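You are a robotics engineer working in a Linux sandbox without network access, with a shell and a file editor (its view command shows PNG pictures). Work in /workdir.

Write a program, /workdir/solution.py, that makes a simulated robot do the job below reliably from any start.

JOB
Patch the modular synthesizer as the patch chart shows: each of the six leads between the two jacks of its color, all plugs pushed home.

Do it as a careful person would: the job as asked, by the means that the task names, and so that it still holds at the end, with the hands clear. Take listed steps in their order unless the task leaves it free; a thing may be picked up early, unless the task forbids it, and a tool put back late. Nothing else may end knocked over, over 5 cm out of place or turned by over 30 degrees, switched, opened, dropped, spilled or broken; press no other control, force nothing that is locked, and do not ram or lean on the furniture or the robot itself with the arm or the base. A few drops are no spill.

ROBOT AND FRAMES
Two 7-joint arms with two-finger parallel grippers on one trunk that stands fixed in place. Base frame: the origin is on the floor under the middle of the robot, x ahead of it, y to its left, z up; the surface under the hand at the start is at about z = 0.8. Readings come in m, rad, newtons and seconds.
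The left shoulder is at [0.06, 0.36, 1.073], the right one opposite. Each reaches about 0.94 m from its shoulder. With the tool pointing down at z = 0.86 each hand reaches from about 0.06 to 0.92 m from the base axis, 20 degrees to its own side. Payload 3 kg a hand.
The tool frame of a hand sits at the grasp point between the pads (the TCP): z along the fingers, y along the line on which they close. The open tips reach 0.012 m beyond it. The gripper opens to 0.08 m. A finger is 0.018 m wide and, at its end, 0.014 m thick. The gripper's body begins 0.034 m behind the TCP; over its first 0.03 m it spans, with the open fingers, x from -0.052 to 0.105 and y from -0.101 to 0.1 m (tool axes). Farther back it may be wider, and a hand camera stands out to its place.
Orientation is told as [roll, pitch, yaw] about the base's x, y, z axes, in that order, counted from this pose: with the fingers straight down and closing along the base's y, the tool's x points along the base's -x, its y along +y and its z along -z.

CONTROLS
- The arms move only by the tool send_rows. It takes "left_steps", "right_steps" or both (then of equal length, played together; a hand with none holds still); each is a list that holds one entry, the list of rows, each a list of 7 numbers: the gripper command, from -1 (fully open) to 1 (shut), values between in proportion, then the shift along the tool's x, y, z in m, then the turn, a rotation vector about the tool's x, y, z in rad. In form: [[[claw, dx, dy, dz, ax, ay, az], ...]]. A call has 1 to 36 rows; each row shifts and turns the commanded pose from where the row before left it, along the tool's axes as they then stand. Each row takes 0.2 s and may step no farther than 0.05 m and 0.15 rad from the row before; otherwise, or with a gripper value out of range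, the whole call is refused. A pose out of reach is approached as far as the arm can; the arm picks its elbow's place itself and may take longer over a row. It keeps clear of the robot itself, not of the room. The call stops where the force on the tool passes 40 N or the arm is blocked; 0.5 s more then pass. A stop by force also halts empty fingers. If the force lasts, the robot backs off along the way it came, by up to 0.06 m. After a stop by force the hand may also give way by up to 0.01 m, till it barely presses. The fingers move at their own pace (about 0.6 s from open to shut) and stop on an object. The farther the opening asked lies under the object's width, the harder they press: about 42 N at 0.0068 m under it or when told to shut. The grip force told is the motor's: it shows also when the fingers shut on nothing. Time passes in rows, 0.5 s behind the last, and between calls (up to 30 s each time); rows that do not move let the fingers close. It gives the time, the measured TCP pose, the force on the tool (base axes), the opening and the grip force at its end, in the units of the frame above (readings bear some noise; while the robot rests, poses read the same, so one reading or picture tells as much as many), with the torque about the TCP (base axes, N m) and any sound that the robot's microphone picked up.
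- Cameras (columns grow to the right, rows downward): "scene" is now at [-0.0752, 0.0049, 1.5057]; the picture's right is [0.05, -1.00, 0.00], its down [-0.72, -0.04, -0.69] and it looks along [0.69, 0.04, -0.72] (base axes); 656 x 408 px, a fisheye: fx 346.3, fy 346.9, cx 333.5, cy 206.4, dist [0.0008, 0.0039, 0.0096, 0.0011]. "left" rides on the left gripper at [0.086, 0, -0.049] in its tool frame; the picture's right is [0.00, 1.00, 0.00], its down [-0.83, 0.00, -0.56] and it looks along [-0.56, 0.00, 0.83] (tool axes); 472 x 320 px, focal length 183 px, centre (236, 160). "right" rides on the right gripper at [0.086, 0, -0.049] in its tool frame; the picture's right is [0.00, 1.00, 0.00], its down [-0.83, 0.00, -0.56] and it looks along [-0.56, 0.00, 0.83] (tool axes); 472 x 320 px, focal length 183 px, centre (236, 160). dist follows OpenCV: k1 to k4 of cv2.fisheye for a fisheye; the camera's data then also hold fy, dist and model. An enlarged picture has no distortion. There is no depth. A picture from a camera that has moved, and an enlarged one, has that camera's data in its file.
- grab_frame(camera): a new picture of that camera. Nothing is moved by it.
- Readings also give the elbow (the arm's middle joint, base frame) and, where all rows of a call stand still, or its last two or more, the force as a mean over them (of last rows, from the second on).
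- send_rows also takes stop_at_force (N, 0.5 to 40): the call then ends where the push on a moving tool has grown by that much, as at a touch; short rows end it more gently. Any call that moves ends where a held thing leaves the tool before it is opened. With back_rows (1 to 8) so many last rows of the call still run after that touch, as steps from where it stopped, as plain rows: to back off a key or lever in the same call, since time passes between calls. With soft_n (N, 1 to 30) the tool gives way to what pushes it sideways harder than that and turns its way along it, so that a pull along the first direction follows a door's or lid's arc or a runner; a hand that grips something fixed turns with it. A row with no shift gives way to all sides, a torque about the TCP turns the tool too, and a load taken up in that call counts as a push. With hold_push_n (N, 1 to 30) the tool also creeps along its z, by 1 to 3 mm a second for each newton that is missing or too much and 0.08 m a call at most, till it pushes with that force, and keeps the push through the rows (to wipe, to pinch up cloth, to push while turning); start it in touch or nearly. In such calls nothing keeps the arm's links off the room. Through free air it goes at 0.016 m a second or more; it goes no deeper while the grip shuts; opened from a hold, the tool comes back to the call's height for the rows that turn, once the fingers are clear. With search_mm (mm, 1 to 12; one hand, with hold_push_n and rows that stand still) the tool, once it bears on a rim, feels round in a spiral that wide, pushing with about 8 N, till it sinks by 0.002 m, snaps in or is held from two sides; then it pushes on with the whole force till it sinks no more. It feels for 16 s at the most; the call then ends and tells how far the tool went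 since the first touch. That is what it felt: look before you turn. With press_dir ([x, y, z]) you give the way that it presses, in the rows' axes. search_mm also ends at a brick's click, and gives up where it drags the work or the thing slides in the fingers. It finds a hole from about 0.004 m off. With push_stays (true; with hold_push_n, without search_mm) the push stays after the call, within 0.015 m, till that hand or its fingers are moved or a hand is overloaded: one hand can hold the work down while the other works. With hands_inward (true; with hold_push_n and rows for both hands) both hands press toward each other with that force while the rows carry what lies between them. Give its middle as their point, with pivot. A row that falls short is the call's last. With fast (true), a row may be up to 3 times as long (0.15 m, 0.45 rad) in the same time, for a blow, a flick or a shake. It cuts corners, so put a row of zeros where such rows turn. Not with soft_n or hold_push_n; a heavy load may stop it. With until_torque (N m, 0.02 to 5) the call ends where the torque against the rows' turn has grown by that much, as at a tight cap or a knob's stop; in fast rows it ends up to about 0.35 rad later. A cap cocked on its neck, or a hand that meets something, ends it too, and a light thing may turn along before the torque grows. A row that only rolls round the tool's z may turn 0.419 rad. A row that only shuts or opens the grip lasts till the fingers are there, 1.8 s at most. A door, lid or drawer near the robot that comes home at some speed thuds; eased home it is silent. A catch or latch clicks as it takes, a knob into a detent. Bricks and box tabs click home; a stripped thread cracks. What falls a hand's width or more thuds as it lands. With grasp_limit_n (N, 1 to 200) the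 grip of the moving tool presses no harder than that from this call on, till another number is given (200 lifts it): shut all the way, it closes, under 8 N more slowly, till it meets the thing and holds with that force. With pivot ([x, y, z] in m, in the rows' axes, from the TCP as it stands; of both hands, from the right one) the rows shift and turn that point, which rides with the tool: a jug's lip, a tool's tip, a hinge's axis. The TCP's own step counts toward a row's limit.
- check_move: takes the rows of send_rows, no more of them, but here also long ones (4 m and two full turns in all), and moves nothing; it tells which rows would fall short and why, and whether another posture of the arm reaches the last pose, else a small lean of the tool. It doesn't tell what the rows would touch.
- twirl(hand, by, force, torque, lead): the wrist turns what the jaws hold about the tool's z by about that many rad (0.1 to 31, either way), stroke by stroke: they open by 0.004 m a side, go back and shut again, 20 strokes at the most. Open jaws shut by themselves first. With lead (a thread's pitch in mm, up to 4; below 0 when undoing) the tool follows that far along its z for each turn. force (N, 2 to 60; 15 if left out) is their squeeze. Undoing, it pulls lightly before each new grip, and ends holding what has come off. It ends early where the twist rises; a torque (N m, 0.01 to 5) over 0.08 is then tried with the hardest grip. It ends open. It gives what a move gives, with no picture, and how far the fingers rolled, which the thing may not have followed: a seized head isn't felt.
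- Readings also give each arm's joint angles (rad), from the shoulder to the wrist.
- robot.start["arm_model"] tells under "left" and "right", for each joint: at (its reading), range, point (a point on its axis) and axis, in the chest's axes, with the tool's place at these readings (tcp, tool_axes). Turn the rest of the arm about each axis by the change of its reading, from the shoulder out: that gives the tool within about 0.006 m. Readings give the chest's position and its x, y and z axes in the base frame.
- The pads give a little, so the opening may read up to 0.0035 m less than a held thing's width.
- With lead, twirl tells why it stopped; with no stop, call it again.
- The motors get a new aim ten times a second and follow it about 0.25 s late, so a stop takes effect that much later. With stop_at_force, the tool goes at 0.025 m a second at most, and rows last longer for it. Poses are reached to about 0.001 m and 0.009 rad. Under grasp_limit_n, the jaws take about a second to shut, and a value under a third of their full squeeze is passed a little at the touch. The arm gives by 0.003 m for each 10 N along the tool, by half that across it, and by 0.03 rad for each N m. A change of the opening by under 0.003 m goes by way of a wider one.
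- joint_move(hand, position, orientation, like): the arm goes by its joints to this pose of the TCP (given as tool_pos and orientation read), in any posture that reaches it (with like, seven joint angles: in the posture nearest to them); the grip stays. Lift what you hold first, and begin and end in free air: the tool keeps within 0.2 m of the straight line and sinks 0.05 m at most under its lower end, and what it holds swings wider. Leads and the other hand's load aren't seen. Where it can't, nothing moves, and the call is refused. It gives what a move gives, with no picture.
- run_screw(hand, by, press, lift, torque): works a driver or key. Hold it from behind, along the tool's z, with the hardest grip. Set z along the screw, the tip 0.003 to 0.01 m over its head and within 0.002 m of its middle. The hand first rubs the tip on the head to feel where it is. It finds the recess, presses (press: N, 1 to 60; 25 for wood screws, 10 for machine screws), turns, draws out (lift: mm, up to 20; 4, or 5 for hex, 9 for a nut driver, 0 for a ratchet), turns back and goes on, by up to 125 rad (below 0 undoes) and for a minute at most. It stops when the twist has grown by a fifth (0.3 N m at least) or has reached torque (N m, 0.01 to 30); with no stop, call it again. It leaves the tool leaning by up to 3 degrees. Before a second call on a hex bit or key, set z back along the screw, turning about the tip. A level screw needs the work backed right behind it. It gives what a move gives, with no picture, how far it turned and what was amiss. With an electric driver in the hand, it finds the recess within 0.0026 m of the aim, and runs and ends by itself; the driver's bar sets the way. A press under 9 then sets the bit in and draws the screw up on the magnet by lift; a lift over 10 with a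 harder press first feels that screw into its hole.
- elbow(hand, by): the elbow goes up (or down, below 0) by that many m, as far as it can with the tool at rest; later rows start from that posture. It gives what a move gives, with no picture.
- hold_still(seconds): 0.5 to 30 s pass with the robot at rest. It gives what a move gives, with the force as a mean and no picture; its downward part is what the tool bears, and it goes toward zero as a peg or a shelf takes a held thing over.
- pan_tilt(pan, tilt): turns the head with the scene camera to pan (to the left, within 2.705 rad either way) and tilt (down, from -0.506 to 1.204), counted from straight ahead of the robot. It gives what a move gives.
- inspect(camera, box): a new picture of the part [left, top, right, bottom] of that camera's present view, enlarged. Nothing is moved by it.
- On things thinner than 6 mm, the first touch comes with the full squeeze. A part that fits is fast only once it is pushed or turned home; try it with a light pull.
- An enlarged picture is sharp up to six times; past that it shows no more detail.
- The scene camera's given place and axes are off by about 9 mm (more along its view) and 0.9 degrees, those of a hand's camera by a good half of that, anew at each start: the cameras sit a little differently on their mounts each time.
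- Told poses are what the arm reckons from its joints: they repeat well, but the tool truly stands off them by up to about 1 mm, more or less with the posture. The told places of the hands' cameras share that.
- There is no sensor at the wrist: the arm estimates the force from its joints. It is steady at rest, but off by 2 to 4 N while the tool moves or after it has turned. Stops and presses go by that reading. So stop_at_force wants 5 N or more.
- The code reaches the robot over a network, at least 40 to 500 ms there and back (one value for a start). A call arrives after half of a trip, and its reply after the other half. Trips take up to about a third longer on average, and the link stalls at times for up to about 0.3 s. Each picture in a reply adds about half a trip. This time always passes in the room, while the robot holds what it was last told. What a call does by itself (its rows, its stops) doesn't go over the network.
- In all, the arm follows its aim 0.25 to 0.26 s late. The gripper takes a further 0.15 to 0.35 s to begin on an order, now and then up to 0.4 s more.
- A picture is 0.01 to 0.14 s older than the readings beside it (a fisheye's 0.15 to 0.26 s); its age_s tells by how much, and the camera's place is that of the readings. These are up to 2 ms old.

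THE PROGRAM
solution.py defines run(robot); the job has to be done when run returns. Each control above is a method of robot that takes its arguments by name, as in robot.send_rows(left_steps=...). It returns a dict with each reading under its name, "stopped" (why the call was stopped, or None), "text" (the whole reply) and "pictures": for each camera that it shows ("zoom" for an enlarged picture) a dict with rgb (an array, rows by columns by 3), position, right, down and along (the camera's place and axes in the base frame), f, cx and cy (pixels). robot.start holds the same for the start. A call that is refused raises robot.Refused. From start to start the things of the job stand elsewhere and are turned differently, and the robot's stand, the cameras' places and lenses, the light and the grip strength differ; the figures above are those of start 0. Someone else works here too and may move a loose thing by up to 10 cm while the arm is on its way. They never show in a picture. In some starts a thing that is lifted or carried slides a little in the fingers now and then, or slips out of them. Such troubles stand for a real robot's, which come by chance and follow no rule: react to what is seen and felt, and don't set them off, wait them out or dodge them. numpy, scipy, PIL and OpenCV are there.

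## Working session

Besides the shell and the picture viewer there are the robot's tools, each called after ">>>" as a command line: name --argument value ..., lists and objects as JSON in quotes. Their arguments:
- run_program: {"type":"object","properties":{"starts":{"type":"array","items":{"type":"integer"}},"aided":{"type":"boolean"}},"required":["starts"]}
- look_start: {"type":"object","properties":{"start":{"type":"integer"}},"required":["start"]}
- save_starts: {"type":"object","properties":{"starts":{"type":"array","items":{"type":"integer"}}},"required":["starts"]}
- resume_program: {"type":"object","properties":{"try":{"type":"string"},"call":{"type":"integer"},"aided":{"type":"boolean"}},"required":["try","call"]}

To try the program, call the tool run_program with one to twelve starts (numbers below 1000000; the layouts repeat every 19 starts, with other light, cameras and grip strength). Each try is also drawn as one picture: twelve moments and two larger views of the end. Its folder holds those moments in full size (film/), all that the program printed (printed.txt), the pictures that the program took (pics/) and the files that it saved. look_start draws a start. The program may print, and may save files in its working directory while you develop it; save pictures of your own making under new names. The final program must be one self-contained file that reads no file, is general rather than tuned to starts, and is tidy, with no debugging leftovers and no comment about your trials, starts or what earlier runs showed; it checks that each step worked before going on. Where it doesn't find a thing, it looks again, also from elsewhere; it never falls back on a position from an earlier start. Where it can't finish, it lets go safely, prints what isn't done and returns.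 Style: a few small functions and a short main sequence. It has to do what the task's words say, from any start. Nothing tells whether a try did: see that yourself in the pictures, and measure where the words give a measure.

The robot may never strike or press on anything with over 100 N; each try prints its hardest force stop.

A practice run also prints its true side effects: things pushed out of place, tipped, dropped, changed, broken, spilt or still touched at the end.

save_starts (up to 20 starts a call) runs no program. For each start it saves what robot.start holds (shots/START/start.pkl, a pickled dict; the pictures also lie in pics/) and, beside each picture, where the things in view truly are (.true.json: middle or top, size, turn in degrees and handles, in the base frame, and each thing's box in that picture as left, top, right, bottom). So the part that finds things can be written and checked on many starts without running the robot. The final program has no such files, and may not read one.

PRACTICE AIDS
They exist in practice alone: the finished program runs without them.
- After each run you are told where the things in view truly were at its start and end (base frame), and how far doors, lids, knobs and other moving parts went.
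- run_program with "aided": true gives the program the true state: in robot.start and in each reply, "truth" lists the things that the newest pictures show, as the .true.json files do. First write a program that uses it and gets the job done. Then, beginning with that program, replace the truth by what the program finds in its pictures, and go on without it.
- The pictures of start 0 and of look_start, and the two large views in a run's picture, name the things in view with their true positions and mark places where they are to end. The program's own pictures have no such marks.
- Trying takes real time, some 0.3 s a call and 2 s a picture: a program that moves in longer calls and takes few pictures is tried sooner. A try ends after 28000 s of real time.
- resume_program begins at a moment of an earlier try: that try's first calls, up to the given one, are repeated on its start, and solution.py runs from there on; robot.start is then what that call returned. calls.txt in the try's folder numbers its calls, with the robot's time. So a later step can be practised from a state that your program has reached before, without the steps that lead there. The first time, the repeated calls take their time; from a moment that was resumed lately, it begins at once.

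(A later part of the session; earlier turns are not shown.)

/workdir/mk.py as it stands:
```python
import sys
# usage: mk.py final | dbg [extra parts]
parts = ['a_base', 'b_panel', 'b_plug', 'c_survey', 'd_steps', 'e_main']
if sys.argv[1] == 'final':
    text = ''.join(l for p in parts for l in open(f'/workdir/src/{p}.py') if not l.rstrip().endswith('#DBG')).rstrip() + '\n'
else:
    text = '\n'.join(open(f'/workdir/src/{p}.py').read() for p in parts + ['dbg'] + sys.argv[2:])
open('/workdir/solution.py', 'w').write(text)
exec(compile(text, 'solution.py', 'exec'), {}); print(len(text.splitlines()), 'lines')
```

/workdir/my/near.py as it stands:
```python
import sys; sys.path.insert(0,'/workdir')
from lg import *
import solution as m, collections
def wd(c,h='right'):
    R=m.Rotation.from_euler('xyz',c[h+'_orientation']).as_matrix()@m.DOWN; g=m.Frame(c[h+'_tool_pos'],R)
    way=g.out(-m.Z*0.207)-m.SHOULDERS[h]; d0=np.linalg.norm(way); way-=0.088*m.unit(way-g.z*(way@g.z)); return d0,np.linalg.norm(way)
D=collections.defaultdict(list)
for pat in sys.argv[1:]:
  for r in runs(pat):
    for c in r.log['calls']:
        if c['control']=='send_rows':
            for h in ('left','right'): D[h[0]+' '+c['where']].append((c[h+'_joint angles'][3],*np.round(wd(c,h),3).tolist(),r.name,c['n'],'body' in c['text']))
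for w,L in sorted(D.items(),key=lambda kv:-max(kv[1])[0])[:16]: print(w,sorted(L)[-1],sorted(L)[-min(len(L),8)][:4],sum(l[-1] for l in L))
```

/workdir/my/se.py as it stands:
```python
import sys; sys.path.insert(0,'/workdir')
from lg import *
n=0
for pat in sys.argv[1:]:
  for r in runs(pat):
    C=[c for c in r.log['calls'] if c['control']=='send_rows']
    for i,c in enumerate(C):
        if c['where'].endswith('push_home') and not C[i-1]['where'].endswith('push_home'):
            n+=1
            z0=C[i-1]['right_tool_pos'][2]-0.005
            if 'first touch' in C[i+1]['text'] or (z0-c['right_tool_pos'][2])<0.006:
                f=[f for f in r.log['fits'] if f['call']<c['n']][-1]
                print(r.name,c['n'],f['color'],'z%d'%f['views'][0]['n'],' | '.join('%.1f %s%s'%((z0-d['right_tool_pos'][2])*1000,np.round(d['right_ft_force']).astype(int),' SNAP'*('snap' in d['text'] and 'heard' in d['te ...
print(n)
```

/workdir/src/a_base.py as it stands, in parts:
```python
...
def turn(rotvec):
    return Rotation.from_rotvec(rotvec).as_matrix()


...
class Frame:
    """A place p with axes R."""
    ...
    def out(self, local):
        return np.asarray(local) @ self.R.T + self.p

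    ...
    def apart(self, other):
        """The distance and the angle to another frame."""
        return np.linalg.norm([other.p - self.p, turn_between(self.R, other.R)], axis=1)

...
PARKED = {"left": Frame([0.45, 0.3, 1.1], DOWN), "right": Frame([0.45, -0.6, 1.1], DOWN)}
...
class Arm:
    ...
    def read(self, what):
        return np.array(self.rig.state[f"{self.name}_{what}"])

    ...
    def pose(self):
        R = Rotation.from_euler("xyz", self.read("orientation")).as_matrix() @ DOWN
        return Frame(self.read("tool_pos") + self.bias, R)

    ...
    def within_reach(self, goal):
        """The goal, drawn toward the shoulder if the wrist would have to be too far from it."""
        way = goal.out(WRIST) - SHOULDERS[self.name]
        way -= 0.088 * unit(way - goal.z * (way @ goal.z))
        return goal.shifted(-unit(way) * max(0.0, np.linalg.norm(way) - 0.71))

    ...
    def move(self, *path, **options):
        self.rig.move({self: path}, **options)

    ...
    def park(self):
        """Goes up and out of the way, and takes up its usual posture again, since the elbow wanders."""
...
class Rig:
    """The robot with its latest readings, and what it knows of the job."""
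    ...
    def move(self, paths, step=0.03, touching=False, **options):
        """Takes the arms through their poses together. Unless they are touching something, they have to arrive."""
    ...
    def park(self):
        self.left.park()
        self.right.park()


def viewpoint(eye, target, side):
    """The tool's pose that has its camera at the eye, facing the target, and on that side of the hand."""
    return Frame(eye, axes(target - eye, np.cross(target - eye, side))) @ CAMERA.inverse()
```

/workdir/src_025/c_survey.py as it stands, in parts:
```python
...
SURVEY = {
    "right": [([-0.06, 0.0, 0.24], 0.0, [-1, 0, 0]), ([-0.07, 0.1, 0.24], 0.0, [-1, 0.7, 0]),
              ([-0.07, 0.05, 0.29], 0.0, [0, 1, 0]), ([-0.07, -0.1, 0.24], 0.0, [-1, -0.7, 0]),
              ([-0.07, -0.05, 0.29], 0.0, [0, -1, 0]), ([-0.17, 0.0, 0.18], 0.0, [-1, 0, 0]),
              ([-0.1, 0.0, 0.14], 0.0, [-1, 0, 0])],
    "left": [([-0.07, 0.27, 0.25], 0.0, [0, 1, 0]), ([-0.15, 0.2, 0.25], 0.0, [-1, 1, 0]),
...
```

```bash
cd /workdir; grep -h "Setback\|REFUSED\|out of reach" runs/029*/printed.txt | sed 's/#[0-9]* //' | cut -c1-150 | sort | uniq -c; python my/near.py '029*' | head -5; python my/se.py '029*' '026*' | grep "went\|ch: \|h: \|^[0-9]*$" | awk '{print $1,$2,$3,$4,$5, $(NF-14),$(NF-13),$(NF-12),$(NF-11)}' 2>/dev/null | head -20; python mk.py final; awk 'length>120' solution.py; md5sum solution.py; cp solution.py final_030.py; cp -r src src_030
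```

```text
     12 Setback: made up in catch.
     20 Setback: made up in hand_over.
     12 Setback: made up in pick_up.
      4 Setback: made up in plug_in.
r regroup/step_back (2.838, 0.272, 0.223, '029_start13', 370, False) (2.552, 0.402, 0.327, '029_start2') 0
r survey/look_at_chart (2.817, 0.362, 0.276, '029_start13', 25, False) (2.463, 0.468, 0.384, '029_start6') 0
r plug_in/carry (2.789, 0.283, 0.233, '029_start213', 83, False) (2.773, 0.287, 0.247, '029_start213') 0
r check_plugs/park/park (2.719, 0.363, 0.275, '029_start213', 221, False) (2.609, 0.406, 0.318, '029_start13') 0
r let_go/step_back (2.719, 0.362, 0.275, '029_start213', 220, False) (2.611, 0.406, 0.318, '029_start13') 0
029_start13 94 purple z26 0.9 touch: [0.0, 0.0, -0.0058]']
029_start6 470 green z129 0.3 ['h: [-0.0001, -0.0003, -0.0057]']
974 lines
c843af2114a21869b6f79ba93d358009  solution.py
```

```bash
cd /workdir && cat > src/t7.py <<'E'
def run(robot):
    rig = Rig(robot); log = []
    def go(arm, pose, name):
        try: arm.move(pose)
        except Setback: log.append(f'   FAIL {name} short {arm.pose.apart(pose).round(3)}')
        q = arm.read('joint angles')[3]
        if q > 2.8: log.append(f'   {name} q4 {q}')
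    for px, py, yaw in ((0.55, -0.34, 8), (0.55, -0.25, -8), (0.55, -0.41, -8), (0.55, -0.15, 8), (0.71, -0.15, -8), (0.71, -0.41, 8)):
        rig.panel = Frame([px, py, 0.84], turn(Z * np.radians(yaw))); log.append(f'CASE {px} {py} {yaw}')
        area = Frame([0.65, -0.25, 0.84])
        rig.move({rig.right: [viewpoint(area.p + [-0.1, 0, 0.31], area.p, -X)], rig.left: [PARKED["left"]]})
        def sj(arm):
            for i, (eye, aside, side) in enumerate(SURVEY[arm.name]):
                go(arm, arm.within_reach(viewpoint(rig.panel.p + eye, rig.panel.p + Y * aside, side)), f'survey {arm.name} {i}')
        sj(rig.right)
        for i, eye in enumerate(([-0.17, 0, 0.2], [-0.15, 0.06, 0.16], [-0.2, -0.06, 0.24])):
            go(rig.right, viewpoint(rig.panel.out(eye), rig.panel.out([0.15, 0, 0.08]), -X), f'chart {i}')
        rig.right.park(); sj(rig.left); rig.park()
        for aside in (0.02, -0.09, 0.1):
            for eye in ([-0.17, aside, 0.2], [-0.14, aside, 0.23]):
                go(rig.right, viewpoint(rig.panel.out(eye), rig.panel.out(Y * aside / 2), -X), f'watch {eye}')
        rig.park()
    print('=' * 1000); print('\n'.join(log))
E
python mk.py dbg t7
```

```text
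1091 lines
```

>>> run_program --starts '[6]' --aided true

```text
start 6: the program ran to its end; ended at 406 s after 198 calls; force stops 0; side effects: none; picture: runs/030_start6/film.png
truly, at the start (base frame, m): green patch lead middle [0.635, -0.05, 0.803]; green plug middle [0.634, 0.089, 0.806], turned 178.0 degrees; green plug middle [0.625, -0.189, 0.806], turned 178.0 degrees; orange patch lead middle [0.691, -0.044, 0.803]; orange plug middle [0.691, 0.096, 0.806], turned 178.0 degrees; orange plug middle [0.68, -0.183, 0.806], turned 178.0 degrees; red patch lead middle [0.731, -0.038, 0.803]; red plug middle [0.722, 0.102, 0.806], turned -178.0 degrees; red plug middle [0.73, -0.177, 0.806], turned -178.0 degrees; purple patch lead middle [0.765, 0.004, 0.803]; purple plug middle [0.762, 0.144, 0.806], turned 179.0 degrees; purple plug middle [0.759, -0.135, 0.806], turned 179.0 degrees; yellow patch lead middle [0.8, -0.028, 0.803]; yellow plug middle [0.798, 0.112, 0.806], turned 179.0 degrees; yellow plug middle [0.792, -0.167, 0.806], turned 179.0 degrees; blue patch lead middle [0.86, 0.002, 0.803]
truly, at the end (base frame, m): green patch lead middle [0.635, -0.05, 0.803]; green plug middle [0.634, 0.089, 0.806], turned 178.0 degrees; green plug middle [0.625, -0.189, 0.806], turned 178.0 degrees; orange patch lead middle [0.691, -0.044, 0.803]; orange plug middle [0.691, 0.096, 0.806], turned 178.0 degrees; orange plug middle [0.68, -0.183, 0.806], turned 178.0 degrees; red patch lead middle [0.731, -0.038, 0.803]; red plug middle [0.722, 0.102, 0.806], turned -178.0 degrees; red plug middle [0.73, -0.177, 0.806], turned -178.0 degrees; purple patch lead middle [0.765, 0.004, 0.803]; purple plug middle [0.762, 0.144, 0.806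], turned 179.0 degrees; purple plug middle [0.759, -0.135, 0.806], turned 179.0 degrees; yellow patch lead middle [0.8, -0.028, 0.803]; yellow plug middle [0.798, 0.112, 0.806], turned 179.0 degrees; yellow plug middle [0.792, -0.167, 0.806], turned 179.0 degrees; blue patch lead middle [0.86, 0.002, 0.803]
========================================================================================================================================================================================================================================================================================================================================================================================================================================================================================================================================================================================================================================================================================================================================================================================================================================================================================================================================================================================================================================
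CASE 0.55 -0.34 8
   chart 0 q4 2.894
   chart 1 q4 2.937
CASE 0.55 -0.25 -8
   chart 2 q4 2.805
CASE 0.55 -0.41 -8
CASE 0.55 -0.15 8
   chart 2 q4 2.815
CASE 0.71 -0.15 -8
CASE 0.71 -0.41 8
```

```bash
cd /workdir && python mk.py final && md5sum solution.py final_030.py && grep -c "DBG\|open(\|pickle\|truth" solution.py; tail -85 solution.py
```

```text
974 lines
c843af2114a21869b6f79ba93d358009  solution.py
c843af2114a21869b6f79ba93d358009  final_030.py
0
    filled = sorted(rig.plugged.keys() & jacks, key=rig.plugged.get)
    # The right-hand jack comes first, unless plugs in front of it leave no room for the leaning hand.
    free = sorted(jacks - rig.plugged.keys(), key=lambda jack: (room_in_front(rig, jack) < 0.1, JACKS[jack][1]))
    if right and (left or filled):
        plug_in(rig, color, free[0])
    elif left and filled:
        hand_over(rig, color, filled[0])
    elif left:
        catch(rig, color)
    elif right:
        hand_back(rig, color)
    elif filled:
        unplug(rig, filled[0])
    else:
        pick_up(rig, color)


def step_back(rig):
    """Raises both hands a little, and takes the right one out to the front."""
    right, left = rig.right, rig.left
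    out = right.aim.shifted(rig.panel.x * min(0, LANE - 0.03 - rig.panel.into(right.aim.p)[0]) + Z * 0.04)
    rig.move({right: [out], left: [left.raised(left.aim.p[2] + 0.04)]}, step=0.01, touching=True)


def regroup(rig, color):
    """After a setback, empty hands start afresh, and a hand with a plug to set finds the panel anew."""
    step_back(rig)
    for arm in (rig.left, rig.right):
        if not arm.holding:
            arm.park()
    if rig.right.holding:
        watch_panel(rig, JACKS[rig.chart[color], 1].mean())


def unpatched(rig):
    """The leads that are still to be done, from right to left, and those that begin in the back row early."""
    colors = [color for color, jacks in rig.chart.items() if not all(map(rig.plugged.get, jacks))]
    return sorted(colors, key=lambda color: min(JACKS[rig.chart[color]], key=lambda jack: jack[1]) @ [-2.3, 1, 0])


def patch(rig, color):
    """Plugs in both ends of the lead, going on after up to three setbacks."""
    setbacks = 0
    for _ in range(12):
        if not attempt(advance, rig, color):
            setbacks += 1
            regroup(rig, color)
        if color not in unpatched(rig) or setbacks > 3:
            break


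def let_go(rig, color):
    """Empties both hands. A lead that no jack holds is first laid back on the table."""
    holders = [arm for arm in (rig.left, rig.right) if arm.holding]
    if holders and not rig.plugged.keys() & rig.chart[color]:
        attempt(lay_down, rig)
    for arm in holders:
        arm.grip(0.02)
    step_back(rig)


def attempt(step, *arguments):
    """Tells whether the step worked."""
    try:
        step(*arguments)
    except Setback as setback:
        print(f"Setback: {setback}.")
        return False
    return True


def run(robot):
    rig, tried = Rig(robot), []
    surveyed = any(attempt(survey, rig) for _ in range(3))
    while surveyed and any(attempt(check_plugs, rig) for _ in range(2)):
        colors = [color for color in unpatched(rig) if tried.count(color) < 3]
        if not colors:
            break
        tried.append(colors[0])
        attempt(patch, rig, colors[0])
        let_go(rig, colors[0])
    rig.park()
    undone = unpatched(rig) if surveyed else list(COLORS)
    if undone:
        print("Not done: these leads are not patched:", ", ".join(undone))
```

>>> run_program --starts '[1900,1901,1902,1903,1904,1905,1906,1907,1908,1909]'

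```text
start 1900: the program ran to its end; ended at 997 s after 559 calls; force stops 0; side effects: none; picture: runs/031_start1900/film.png
truly, at the start (base frame, m): green patch lead middle [0.599, 0.134, 0.803]; green plug middle [0.587, 0.273, 0.806], turned -177.0 degrees; green plug middle [0.6, -0.006, 0.806], turned -177.0 degrees; orange patch lead middle [0.628, 0.136, 0.803]; orange plug middle [0.617, 0.275, 0.806], turned -177.0 degrees; orange plug middle [0.63, -0.003, 0.806], turned -177.0 degrees; red patch lead middle [0.664, 0.124, 0.803]; red plug middle [0.65, 0.263, 0.806], turned -176.0 degrees; red plug middle [0.667, -0.016, 0.806], turned -176.0 degrees; purple patch lead middle [0.712, 0.122, 0.803]; purple plug middle [0.705, 0.261, 0.806], turned -179.0 degrees; purple plug middle [0.709, -0.018, 0.806], turned -179.0 degrees; yellow patch lead middle [0.752, 0.129, 0.803]; yellow plug middle [0.754, 0.268, 0.806], turned 177.0 degrees; yellow plug middle [0.74, -0.01, 0.806], turned 177.0 degrees; blue patch lead middle [0.817, 0.161, 0.803]
truly, at the end (base frame, m): green patch lead middle [0.671, -0.213, 0.909]; green plug middle [0.666, -0.17, 0.851], turned -176.0 degrees; green plug middle [0.627, -0.208, 0.851], turned -177.0 degrees; orange patch lead middle [0.672, -0.323, 0.911]; orange plug middle [0.669, -0.281, 0.851], turned -179.0 degrees; orange plug middle [0.63, -0.319, 0.851], turned -175.0 degrees; red patch lead middle [0.651, -0.139, 0.927]; red plug middle [0.665, -0.096, 0.851], turned 145.0 degrees; red plug middle [0.626, -0.171, 0.851], turned -178.0 degrees; purple patch lead middle [0.677, -0.279, 0.91]; purple plug middle [0.628, -0.245, 0.851], turned -174.0 degrees; purple plug middle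 [0.67, -0.318, 0.851], turned -179.0 degrees; yellow patch lead middle [0.67, -0.123, 0.917]; yellow plug middle [0.624, -0.097, 0.851], turned -174.0 degrees; yellow plug middle [0.665, -0.133, 0.851], turned -180.0 degrees; blue patch lead middle [0.654, -0.284, 0.923]

start 1901: the program ran to its end; ended at 884 s after 528 calls; force stops 0; side effects: none; picture: runs/031_start1901/film.png
truly, at the start (base frame, m): green patch lead middle [0.56, 0.13, 0.803]; green plug middle [0.553, 0.269, 0.806], turned -179.0 degrees; green plug middle [0.556, -0.01, 0.806], turned -179.0 degrees; orange patch lead middle [0.597, 0.154, 0.803]; orange plug middle [0.594, 0.294, 0.806], turned 179.0 degrees; orange plug middle [0.59, 0.015, 0.806], turned 179.0 degrees; red patch lead middle [0.636, 0.115, 0.803]; red plug middle [0.631, 0.254, 0.806], turned 180.0 degrees; red plug middle [0.631, -0.025, 0.806], turned 180.0 degrees; purple patch lead middle [0.665, 0.129, 0.803]; purple plug middle [0.66, 0.268, 0.806], turned 180.0 degrees; purple plug middle [0.66, -0.011, 0.806], turned 180.0 degrees; yellow patch lead middle [0.705, 0.156, 0.803]; yellow plug middle [0.699, 0.295, 0.806], turned -180.0 degrees; yellow plug middle [0.7, 0.016, 0.806], turned -180.0 degrees; blue patch lead middle [0.738, 0.121, 0.803]
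truly, at the end (base frame, m): green patch lead middle [0.609, -0.239, 0.911]; green plug middle [0.607, -0.196, 0.851], turned 178.0 degrees; green plug middle [0.566, -0.233, 0.851], turned -175.0 degrees; orange patch lead middle [0.609, -0.351, 0.908]; orange plug middle [0.606, -0.307, 0.851], turned 179.0 degrees; orange plug middle [0.566, -0.344, 0.851], turned -173.0 degrees; red patch lead middle [0.585, -0.168, 0.926]; red plug middle [0.607, -0.122, 0.851], turned 138.0 degrees; red plug middle [0.566, -0.196, 0.851], turned -171.0 degrees; purple patch lead middle [0.615, -0.305, 0.908]; purple plug middle [0.566, -0.27, 0.851], turned -178.0 degrees; purple plug middle [0.606, -0.344, 0.851], turned -180.0 degrees; yellow patch lead middle [0.614, -0.143, 0.914]; yellow plug middle [0.567, -0.122, 0.851], turned 180.0 degrees; yellow plug middle [0.607, -0.159, 0.851], turned -174.0 degrees; blue patch lead middle [0.591, -0.313, 0.92]

start 1902: the program ran to its end; ended at 807 s after 516 calls; force stops 0; side effects: none; picture: runs/031_start1902/film.png
truly, at the start (base frame, m): green patch lead middle [0.555, 0.186, 0.803]; green plug middle [0.547, 0.325, 0.806], turned -179.0 degrees; green plug middle [0.553, 0.046, 0.806], turned -179.0 degrees; orange patch lead middle [0.593, 0.179, 0.803]; orange plug middle [0.588, 0.318, 0.806], turned -180.0 degrees; orange plug middle [0.588, 0.04, 0.806], turned 180.0 degrees; red patch lead middle [0.629, 0.185, 0.803]; red plug middle [0.624, 0.324, 0.806], turned -180.0 degrees; red plug middle [0.624, 0.046, 0.806], turned 180.0 degrees; purple patch lead middle [0.665, 0.179, 0.803]; purple plug middle [0.66, 0.318, 0.806], turned -180.0 degrees; purple plug middle [0.66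, 0.04, 0.806], turned 180.0 degrees; yellow patch lead middle [0.696, 0.16, 0.803]; yellow plug middle [0.694, 0.299, 0.806], turned 179.0 degrees; yellow plug middle [0.688, 0.021, 0.806], turned 179.0 degrees; blue patch lead middle [0.752, 0.22, 0.803]
truly, at the end (base frame, m): green patch lead middle [0.602, -0.174, 0.914]; green plug middle [0.605, -0.133, 0.851], turned 178.0 degrees; green plug middle [0.561, -0.166, 0.851], turned 175.0 degrees; orange patch lead middle [0.591, -0.286, 0.913]; orange plug middle [0.594, -0.244, 0.851], turned 178.0 degrees; orange plug middle [0.551, -0.277, 0.851], turned 172.0 degrees; red patch lead middle [0.586, -0.103, 0.927]; red plug middle [0.612, -0.06, 0.851], turned 139.0 degrees; red plug middle [0.565, -0.129, 0.851], turned 176.0 degrees; purple patch lead middle [0.603, -0.243, 0.911]; purple plug middle [0.558, -0.203, 0.851], turned 177.0 degrees; purple plug middle [0.591, -0.281, 0.851], turned 177.0 degrees; yellow patch lead middle [0.615, -0.085, 0.917]; yellow plug middle [0.571, -0.056, 0.851], turned 178.0 degrees; yellow plug middle [0.608, -0.096, 0.851], turned 176.0 degrees; blue patch lead middle [0.576, -0.243, 0.924]

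start 1903: the program ran to its end; ended at 890 s after 529 calls; force stops 0; side effects: none; picture: runs/031_start1903/film.png
truly, at the start (base frame, m): green patch lead middle [0.586, 0.056, 0.803]; green plug middle [0.587, 0.196, 0.806], turned 177.0 degrees; green plug middle [0.575, -0.083, 0.806], turned 177.0 degrees; orange patch lead middle [0.635, 0.038, 0.803]; orange plug middle [0.618, 0.177, 0.806], turned -175.0 degrees; orange plug middle [0.642, -0.101, 0.806], turned -175.0 degrees; red patch lead middle [0.684, 0.045, 0.803]; red plug middle [0.675, 0.185, 0.806], turned -179.0 degrees; red plug middle [0.682, -0.094, 0.806], turned -179.0 degrees; purple patch lead middle [0.715, 0.029, 0.803]; purple plug middle [0.71, 0.168, 0.806], turned -180.0 degrees; purple plug middle [0.71, -0.11, 0.806], turned 180.0 degrees; yellow patch lead middle [0.747, 0.062, 0.803]; yellow plug middle [0.742, 0.202, 0.806], turned -180.0 degrees; yellow plug middle [0.743, -0.077, 0.806], turned -180.0 degrees; blue patch lead middle [0.794, 0.045, 0.803]
truly, at the end (base frame, m): green patch lead middle [0.668, -0.359, 0.908]; green plug middle [0.667, -0.316, 0.851], turned 177.0 degrees; green plug middle [0.626, -0.352, 0.851], turned -175.0 degrees; orange patch lead middle [0.665, -0.469, 0.911]; orange plug middle [0.664, -0.427, 0.851], turned 176.0 degrees; orange plug middle [0.622, -0.463, 0.851], turned -175.0 degrees; red patch lead middle [0.646, -0.288, 0.926]; red plug middle [0.669, -0.242, 0.851], turned 141.0 degrees; red plug middle [0.627, -0.315, 0.851], turned 179.0 degrees; purple patch lead middle [0.671, -0.426, 0.913]; purple plug middle [0.624, -0.388, 0.851], turned -179.0 degrees; purple plug middle [0.663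, -0.464, 0.851], turned -172.0 degrees; yellow patch lead middle [0.674, -0.268, 0.916]; yellow plug middle [0.628, -0.241, 0.851], turned -179.0 degrees; yellow plug middle [0.668, -0.279, 0.851], turned 180.0 degrees; blue patch lead middle [0.649, -0.43, 0.922]

start 1904: the program ran to its end; ended at 1012 s after 538 calls; force stops 0; side effects: none; picture: runs/031_start1904/film.png
truly, at the start (base frame, m): green patch lead middle [0.546, 0.071, 0.803]; green plug middle [0.554, 0.211, 0.806], turned 175.0 degrees; green plug middle [0.528, -0.067, 0.806], turned 175.0 degrees; orange patch lead middle [0.589, 0.075, 0.803]; orange plug middle [0.591, 0.215, 0.806], turned 177.0 degrees; orange plug middle [0.577, -0.064, 0.806], turned 177.0 degrees; red patch lead middle [0.624, 0.037, 0.803]; red plug middle [0.627, 0.176, 0.806], turned 177.0 degrees; red plug middle [0.61, -0.102, 0.806], turned 177.0 degrees; purple patch lead middle [0.661, 0.072, 0.803]; purple plug middle [0.657, 0.212, 0.806], turned 179.0 degrees; purple plug middle [0.654, -0.067, 0.806], turned 179.0 degrees; yellow patch lead middle [0.695, 0.079, 0.803]; yellow plug middle [0.696, 0.219, 0.806], turned 178.0 degrees; yellow plug middle [0.685, -0.06, 0.806], turned 178.0 degrees; blue patch lead middle [0.771, 0.115, 0.803]
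truly, at the end (base frame, m): green patch lead middle [0.592, -0.292, 0.912]; green plug middle [0.593, -0.25, 0.851], turned 177.0 degrees; green plug middle [0.55, -0.284, 0.851], turned 179.0 degrees; orange patch lead middle [0.583, -0.402, 0.914]; orange plug middle [0.586, -0.36, 0.851], turned 179.0 degrees; orange plug middle [0.543, -0.395, 0.851], turned 176.0 degrees; red patch lead middle [0.574, -0.22, 0.927]; red plug middle [0.598, -0.176, 0.851], turned 139.0 degrees; red plug middle [0.553, -0.247, 0.851], turned 178.0 degrees; purple patch lead middle [0.592, -0.362, 0.915]; purple plug middle [0.548, -0.321, 0.851], turned 179.0 degrees; purple plug middle [0.583, -0.397, 0.851], turned 179.0 degrees; yellow patch lead middle [0.601, -0.201, 0.918]; yellow plug middle [0.557, -0.173, 0.851], turned -180.0 degrees; yellow plug middle [0.595, -0.213, 0.851], turned 177.0 degrees; blue patch lead middle [0.569, -0.36, 0.924]
Setback: the pin did not find the jack.

start 1905: the program ran to its end; ended at 742 s after 521 calls; force stops 0; side effects: none; picture: runs/031_start1905/film.png
truly, at the start (base frame, m): green patch lead middle [0.535, 0.069, 0.803]; green plug middle [0.531, 0.208, 0.806], turned 179.0 degrees; green plug middle [0.528, -0.071, 0.806], turned 179.0 degrees; orange patch lead middle [0.58, 0.068, 0.803]; orange plug middle [0.576, 0.207, 0.806], turned 180.0 degrees; orange plug middle [0.574, -0.072, 0.806], turned 180.0 degrees; red patch lead middle [0.622, 0.062, 0.803]; red plug middle [0.605, 0.2, 0.806], turned -175.0 degrees; red plug middle [0.628, -0.078, 0.806], turned -175.0 degrees; purple patch lead middle [0.666, 0.053, 0.803]; purple plug middle [0.663, 0.192, 0.806], turned 179.0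 degrees; purple plug middle [0.659, -0.087, 0.806], turned 179.0 degrees; yellow patch lead middle [0.706, 0.07, 0.803]; yellow plug middle [0.702, 0.21, 0.806], turned 180.0 degrees; yellow plug middle [0.699, -0.069, 0.806], turned 180.0 degrees; blue patch lead middle [0.752, 0.06, 0.803]
truly, at the end (base frame, m): green patch lead middle [0.617, -0.275, 0.908]; green plug middle [0.611, -0.232, 0.851], turned -176.0 degrees; green plug middle [0.573, -0.271, 0.851], turned -180.0 degrees; orange patch lead middle [0.618, -0.385, 0.913]; orange plug middle [0.616, -0.343, 0.851], turned -177.0 degrees; orange plug middle [0.577, -0.382, 0.851], turned -175.0 degrees; red patch lead middle [0.589, -0.204, 0.927]; red plug middle [0.609, -0.158, 0.851], turned 147.0 degrees; red plug middle [0.571, -0.234, 0.851], turned -177.0 degrees; purple patch lead middle [0.621, -0.343, 0.916]; purple plug middle [0.574, -0.308, 0.851], turned -171.0 degrees; purple plug middle [0.617, -0.38, 0.851], turned -177.0 degrees; yellow patch lead middle [0.614, -0.184, 0.919]; yellow plug middle [0.568, -0.16, 0.851], turned -174.0 degrees; yellow plug middle [0.61, -0.195, 0.851], turned -174.0 degrees; blue patch lead middle [0.599, -0.345, 0.924]

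start 1906: the program ran to its end; ended at 792 s after 520 calls; force stops 0; side effects: none; picture: runs/031_start1906/film.png
truly, at the start (base frame, m): green patch lead middle [0.635, -0.05, 0.803]; green plug middle [0.634, 0.09, 0.806], turned 178.0 degrees; green plug middle [0.625, -0.189, 0.806], turned 178.0 degrees; orange patch lead middle [0.691, -0.043, 0.803]; orange plug middle [0.691, 0.096, 0.806], turned 178.0 degrees; orange plug middle [0.68, -0.183, 0.806], turned 178.0 degrees; red patch lead middle [0.731, -0.037, 0.803]; red plug middle [0.721, 0.102, 0.806], turned -178.0 degrees; red plug middle [0.73, -0.177, 0.806], turned -178.0 degrees; purple patch lead middle [0.765, 0.005, 0.803]; purple plug middle [0.762, 0.144, 0.806], turned 179.0 degrees; purple plug middle [0.759, -0.135, 0.806], turned 179.0 degrees; yellow patch lead middle [0.8, -0.027, 0.803]; yellow plug middle [0.798, 0.112, 0.806], turned 179.0 degrees; yellow plug middle [0.792, -0.167, 0.806], turned 179.0 degrees; blue patch lead middle [0.86, 0.003, 0.803]
truly, at the end (base frame, m): green patch lead middle [0.714, -0.395, 0.912]; green plug middle [0.71, -0.353, 0.851], turned -178.0 degrees; green plug middle [0.672, -0.392, 0.851], turned -177.0 degrees; orange patch lead middle [0.718, -0.507, 0.911]; orange plug middle [0.714, -0.464, 0.851], turned -177.0 degrees; orange plug middle [0.676, -0.503, 0.851], turned -173.0 degrees; red patch lead middle [0.687, -0.328, 0.926]; red plug middle [0.707, -0.28, 0.851], turned 144.0 degrees; red plug middle [0.67, -0.355, 0.851], turned -174.0 degrees; purple patch lead middle [0.722, -0.464, 0.913]; purple plug middle [0.673, -0.429, 0.851], turned -177.0 degrees; purple plug middle [0.716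, -0.501, 0.851], turned -173.0 degrees; yellow patch lead middle [0.714, -0.304, 0.916]; yellow plug middle [0.667, -0.281, 0.851], turned -175.0 degrees; yellow plug middle [0.709, -0.317, 0.851], turned -178.0 degrees; blue patch lead middle [0.701, -0.469, 0.922]

start 1907: the program ran to its end; ended at 766 s after 519 calls; force stops 0; side effects: none; picture: runs/031_start1907/film.png
truly, at the start (base frame, m): green patch lead middle [0.594, 0.049, 0.803]; green plug middle [0.576, 0.187, 0.806], turned -174.0 degrees; green plug middle [0.603, -0.09, 0.806], turned -174.0 degrees; orange patch lead middle [0.637, 0.032, 0.803]; orange plug middle [0.629, 0.171, 0.806], turned -179.0 degrees; orange plug middle [0.635, -0.108, 0.806], turned -179.0 degrees; red patch lead middle [0.684, 0.027, 0.803]; red plug middle [0.682, 0.166, 0.806], turned 179.0 degrees; red plug middle [0.676, -0.113, 0.806], turned 179.0 degrees; purple patch lead middle [0.715, 0.029, 0.803]; purple plug middle [0.71, 0.168, 0.806], turned -180.0 degrees; purple plug middle [0.71, -0.11, 0.806], turned 180.0 degrees; yellow patch lead middle [0.757, 0.015, 0.803]; yellow plug middle [0.753, 0.154, 0.806], turned 179.0 degrees; yellow plug middle [0.751, -0.125, 0.806], turned 179.0 degrees; blue patch lead middle [0.796, 0.033, 0.803]
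truly, at the end (base frame, m): green patch lead middle [0.666, -0.314, 0.913]; green plug middle [0.666, -0.274, 0.851], turned 179.0 degrees; green plug middle [0.624, -0.309, 0.851], turned -180.0 degrees; orange patch lead middle [0.66, -0.427, 0.911]; orange plug middle [0.66, -0.385, 0.851], turned -178.0 degrees; orange plug middle [0.618, -0.42, 0.851], turned 177.0 degrees; red patch lead middle [0.645, -0.246, 0.927]; red plug middle [0.67, -0.2, 0.851], turned 140.0 degrees; red plug middle [0.626, -0.272, 0.851], turned 180.0 degrees; purple patch lead middle [0.667, -0.386, 0.913]; purple plug middle [0.622, -0.346, 0.851], turned 179.0 degrees; purple plug middle [0.658, -0.422, 0.851], turned 178.0 degrees; yellow patch lead middle [0.673, -0.228, 0.917]; yellow plug middle [0.629, -0.198, 0.851], turned -179.0 degrees; yellow plug middle [0.668, -0.237, 0.851], turned 178.0 degrees; blue patch lead middle [0.643, -0.385, 0.924]

start 1908: the program ran to its end; ended at 866 s after 522 calls; force stops 0; side effects: none; picture: runs/031_start1908/film.png
truly, at the start (base frame, m): green patch lead middle [0.562, 0.109, 0.803]; green plug middle [0.557, 0.249, 0.806], turned 180.0 degrees; green plug middle [0.556, -0.03, 0.806], turned 180.0 degrees; orange patch lead middle [0.593, 0.079, 0.803]; orange plug middle [0.588, 0.218, 0.806], turned 180.0 degrees; orange plug middle [0.588, -0.061, 0.806], turned 180.0 degrees; red patch lead middle [0.628, 0.081, 0.803]; red plug middle [0.621, 0.22, 0.806], turned -179.0 degrees; red plug middle [0.625, -0.059, 0.806], turned -179.0 degrees; purple patch lead middle [0.665, 0.075, 0.803]; purple plug middle [0.666, 0.215, 0.806], turned 178.0 degrees; purple plug middle [0.654,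 -0.064, 0.806], turned 178.0 degrees; yellow patch lead middle [0.701, 0.085, 0.803]; yellow plug middle [0.696, 0.224, 0.806], turned 180.0 degrees; yellow plug middle [0.696, -0.055, 0.806], turned 180.0 degrees; blue patch lead middle [0.778, 0.111, 0.803]
truly, at the end (base frame, m): green patch lead middle [0.605, -0.28, 0.916]; green plug middle [0.606, -0.24, 0.851], turned 180.0 degrees; green plug middle [0.565, -0.275, 0.851], turned 177.0 degrees; orange patch lead middle [0.6, -0.394, 0.913]; orange plug middle [0.602, -0.351, 0.851], turned 178.0 degrees; orange plug middle [0.56, -0.386, 0.851], turned 177.0 degrees; red patch lead middle [0.586, -0.212, 0.926]; red plug middle [0.61, -0.166, 0.851], turned 143.0 degrees; red plug middle [0.566, -0.238, 0.851], turned 178.0 degrees; purple patch lead middle [0.608, -0.351, 0.914]; purple plug middle [0.563, -0.312, 0.851], turned -176.0 degrees; purple plug middle [0.6, -0.388, 0.851], turned 177.0 degrees; yellow patch lead middle [0.615, -0.192, 0.916]; yellow plug middle [0.569, -0.165, 0.851], turned -178.0 degrees; yellow plug middle [0.608, -0.203, 0.851], turned 176.0 degrees; blue patch lead middle [0.585, -0.353, 0.923]

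start 1909: the program ran to its end; ended at 775 s after 521 calls; force stops 0; side effects: none; picture: runs/031_start1909/film.png
truly, at the start (base frame, m): green patch lead middle [0.59, 0.002, 0.803]; green plug middle [0.588, 0.142, 0.806], turned 179.0 degrees; green plug middle [0.581, -0.137, 0.806], turned 179.0 degrees; orange patch lead middle [0.631, 0.044, 0.803]; orange plug middle [0.625, 0.183, 0.806], turned -180.0 degrees; orange plug middle [0.626, -0.096, 0.806], turned -180.0 degrees; red patch lead middle [0.674, 0.055, 0.803]; red plug middle [0.659, 0.194, 0.806], turned -176.0 degrees; red plug middle [0.678, -0.085, 0.806], turned -176.0 degrees; purple patch lead middle [0.715, 0.029, 0.803]; purple plug middle [0.71, 0.168, 0.806], turned -180.0 degrees; purple plug middle [0.71, -0.11, 0.806], turned 180.0 degrees; yellow patch lead middle [0.751, 0.035, 0.803]; yellow plug middle [0.746, 0.174, 0.806], turned -180.0 degrees; yellow plug middle [0.746, -0.104, 0.806], turned 180.0 degrees; blue patch lead middle [0.787, 0.046, 0.803]
truly, at the end (base frame, m): green patch lead middle [0.637, -0.329, 0.913]; green plug middle [0.636, -0.288, 0.851], turned -178.0 degrees; green plug middle [0.595, -0.325, 0.851], turned 179.0 degrees; orange patch lead middle [0.637, -0.442, 0.911]; orange plug middle [0.635, -0.399, 0.851], turned -178.0 degrees; orange plug middle [0.595, -0.436, 0.851], turned 179.0 degrees; red patch lead middle [0.614, -0.26, 0.927]; red plug middle [0.636, -0.214, 0.851], turned 143.0 degrees; red plug middle [0.596, -0.288, 0.851], turned -179.0 degrees; purple patch lead middle [0.642, -0.398, 0.911]; purple plug middle [0.595, -0.362, 0.851], turned -176.0 degrees; purple plug middle [0.635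, -0.436, 0.851], turned -179.0 degrees; yellow patch lead middle [0.642, -0.238, 0.915]; yellow plug middle [0.596, -0.214, 0.851], turned -176.0 degrees; yellow plug middle [0.636, -0.251, 0.851], turned 178.0 degrees; blue patch lead middle [0.617, -0.4, 0.924]
```

```bash
cd /workdir && cat > my/seq.py <<'E'
import sys,glob
for pat in sys.argv[1:]:
  for d in sorted(glob.glob('/workdir/runs/'+pat)):
    L=[l.split() for l in open(d+'/calls.txt') if l[0].isdigit()]
    z=0; out=''
    for l in L:
        k=l[3]
        if k=='joint_move' and not out.endswith('Js'): out+='\n%s z%d '%(l[0],z)
        out+={'send_rows':'s','hold_still':'','inspect':'i','joint_move':'J','elbow':'e'}[k]; z+=k=='inspect'
    print(d[-14:],out[out.index('\n'):])
E
python my/seq.py 031_start1900 031_start1904
```

```text
/031_start1900 
29 z9 Jsisisisisisis
49 z15 JsJsisiiiiisisssssssesiisiissssisiisiisssssseisssssisiisiisssssss
126 z37 JsJsisiiiiisisssssssesiisiissssisiisiisssssseisssssisiisiisssssss
203 z59 JsJsisiiiiisisssssssesiisiissssisiisiisssssseisssssisiisiisssssss
280 z81 JsJsisiiiiisisssssssesiisiissssisiisiisssssseisssssisiisiisssssss
357 z103 JsJsisiiiiisisssssssesiisiissssisiisiisssssseisssssisiisiisssssss
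434 z125 JsJsisiiiiisisssssssesiisiissssisiisiisssssseisssssisiisiisssssss
511 z147 JsJsisisisisssssssisiisiisssssss
550 z156 JsJsis
557 z157 JsJ
/031_start1904 
29 z9 Jsisisisisisis
49 z15 JsJsisiiiisisssssssesiisiissssisiisiisssssseisssssisiisiisssssss
125 z36 JsJsisiiiiisisssssssesiisiissssisiisiisssssseisssssisiisiisssssss
202 z58 JsJsisiiiiisisssssssesiisiissssisiisiisssssseisssssisiisiisssssss
279 z80 JsJsisiiiiisisssssssesiisiissssisiisiissssssisisiisiisssssseisssssisiisiisssssss
375 z108 JsJsisiiiisisssssssesiisiissssisiisiisssssseisssssisiisiisssssss
451 z129 JsJsisiiisisssssssesiisiissssisiisiisssssseisssssisiisiisssssss
526 z149 JsJsisis
536 z151 JsJ
```

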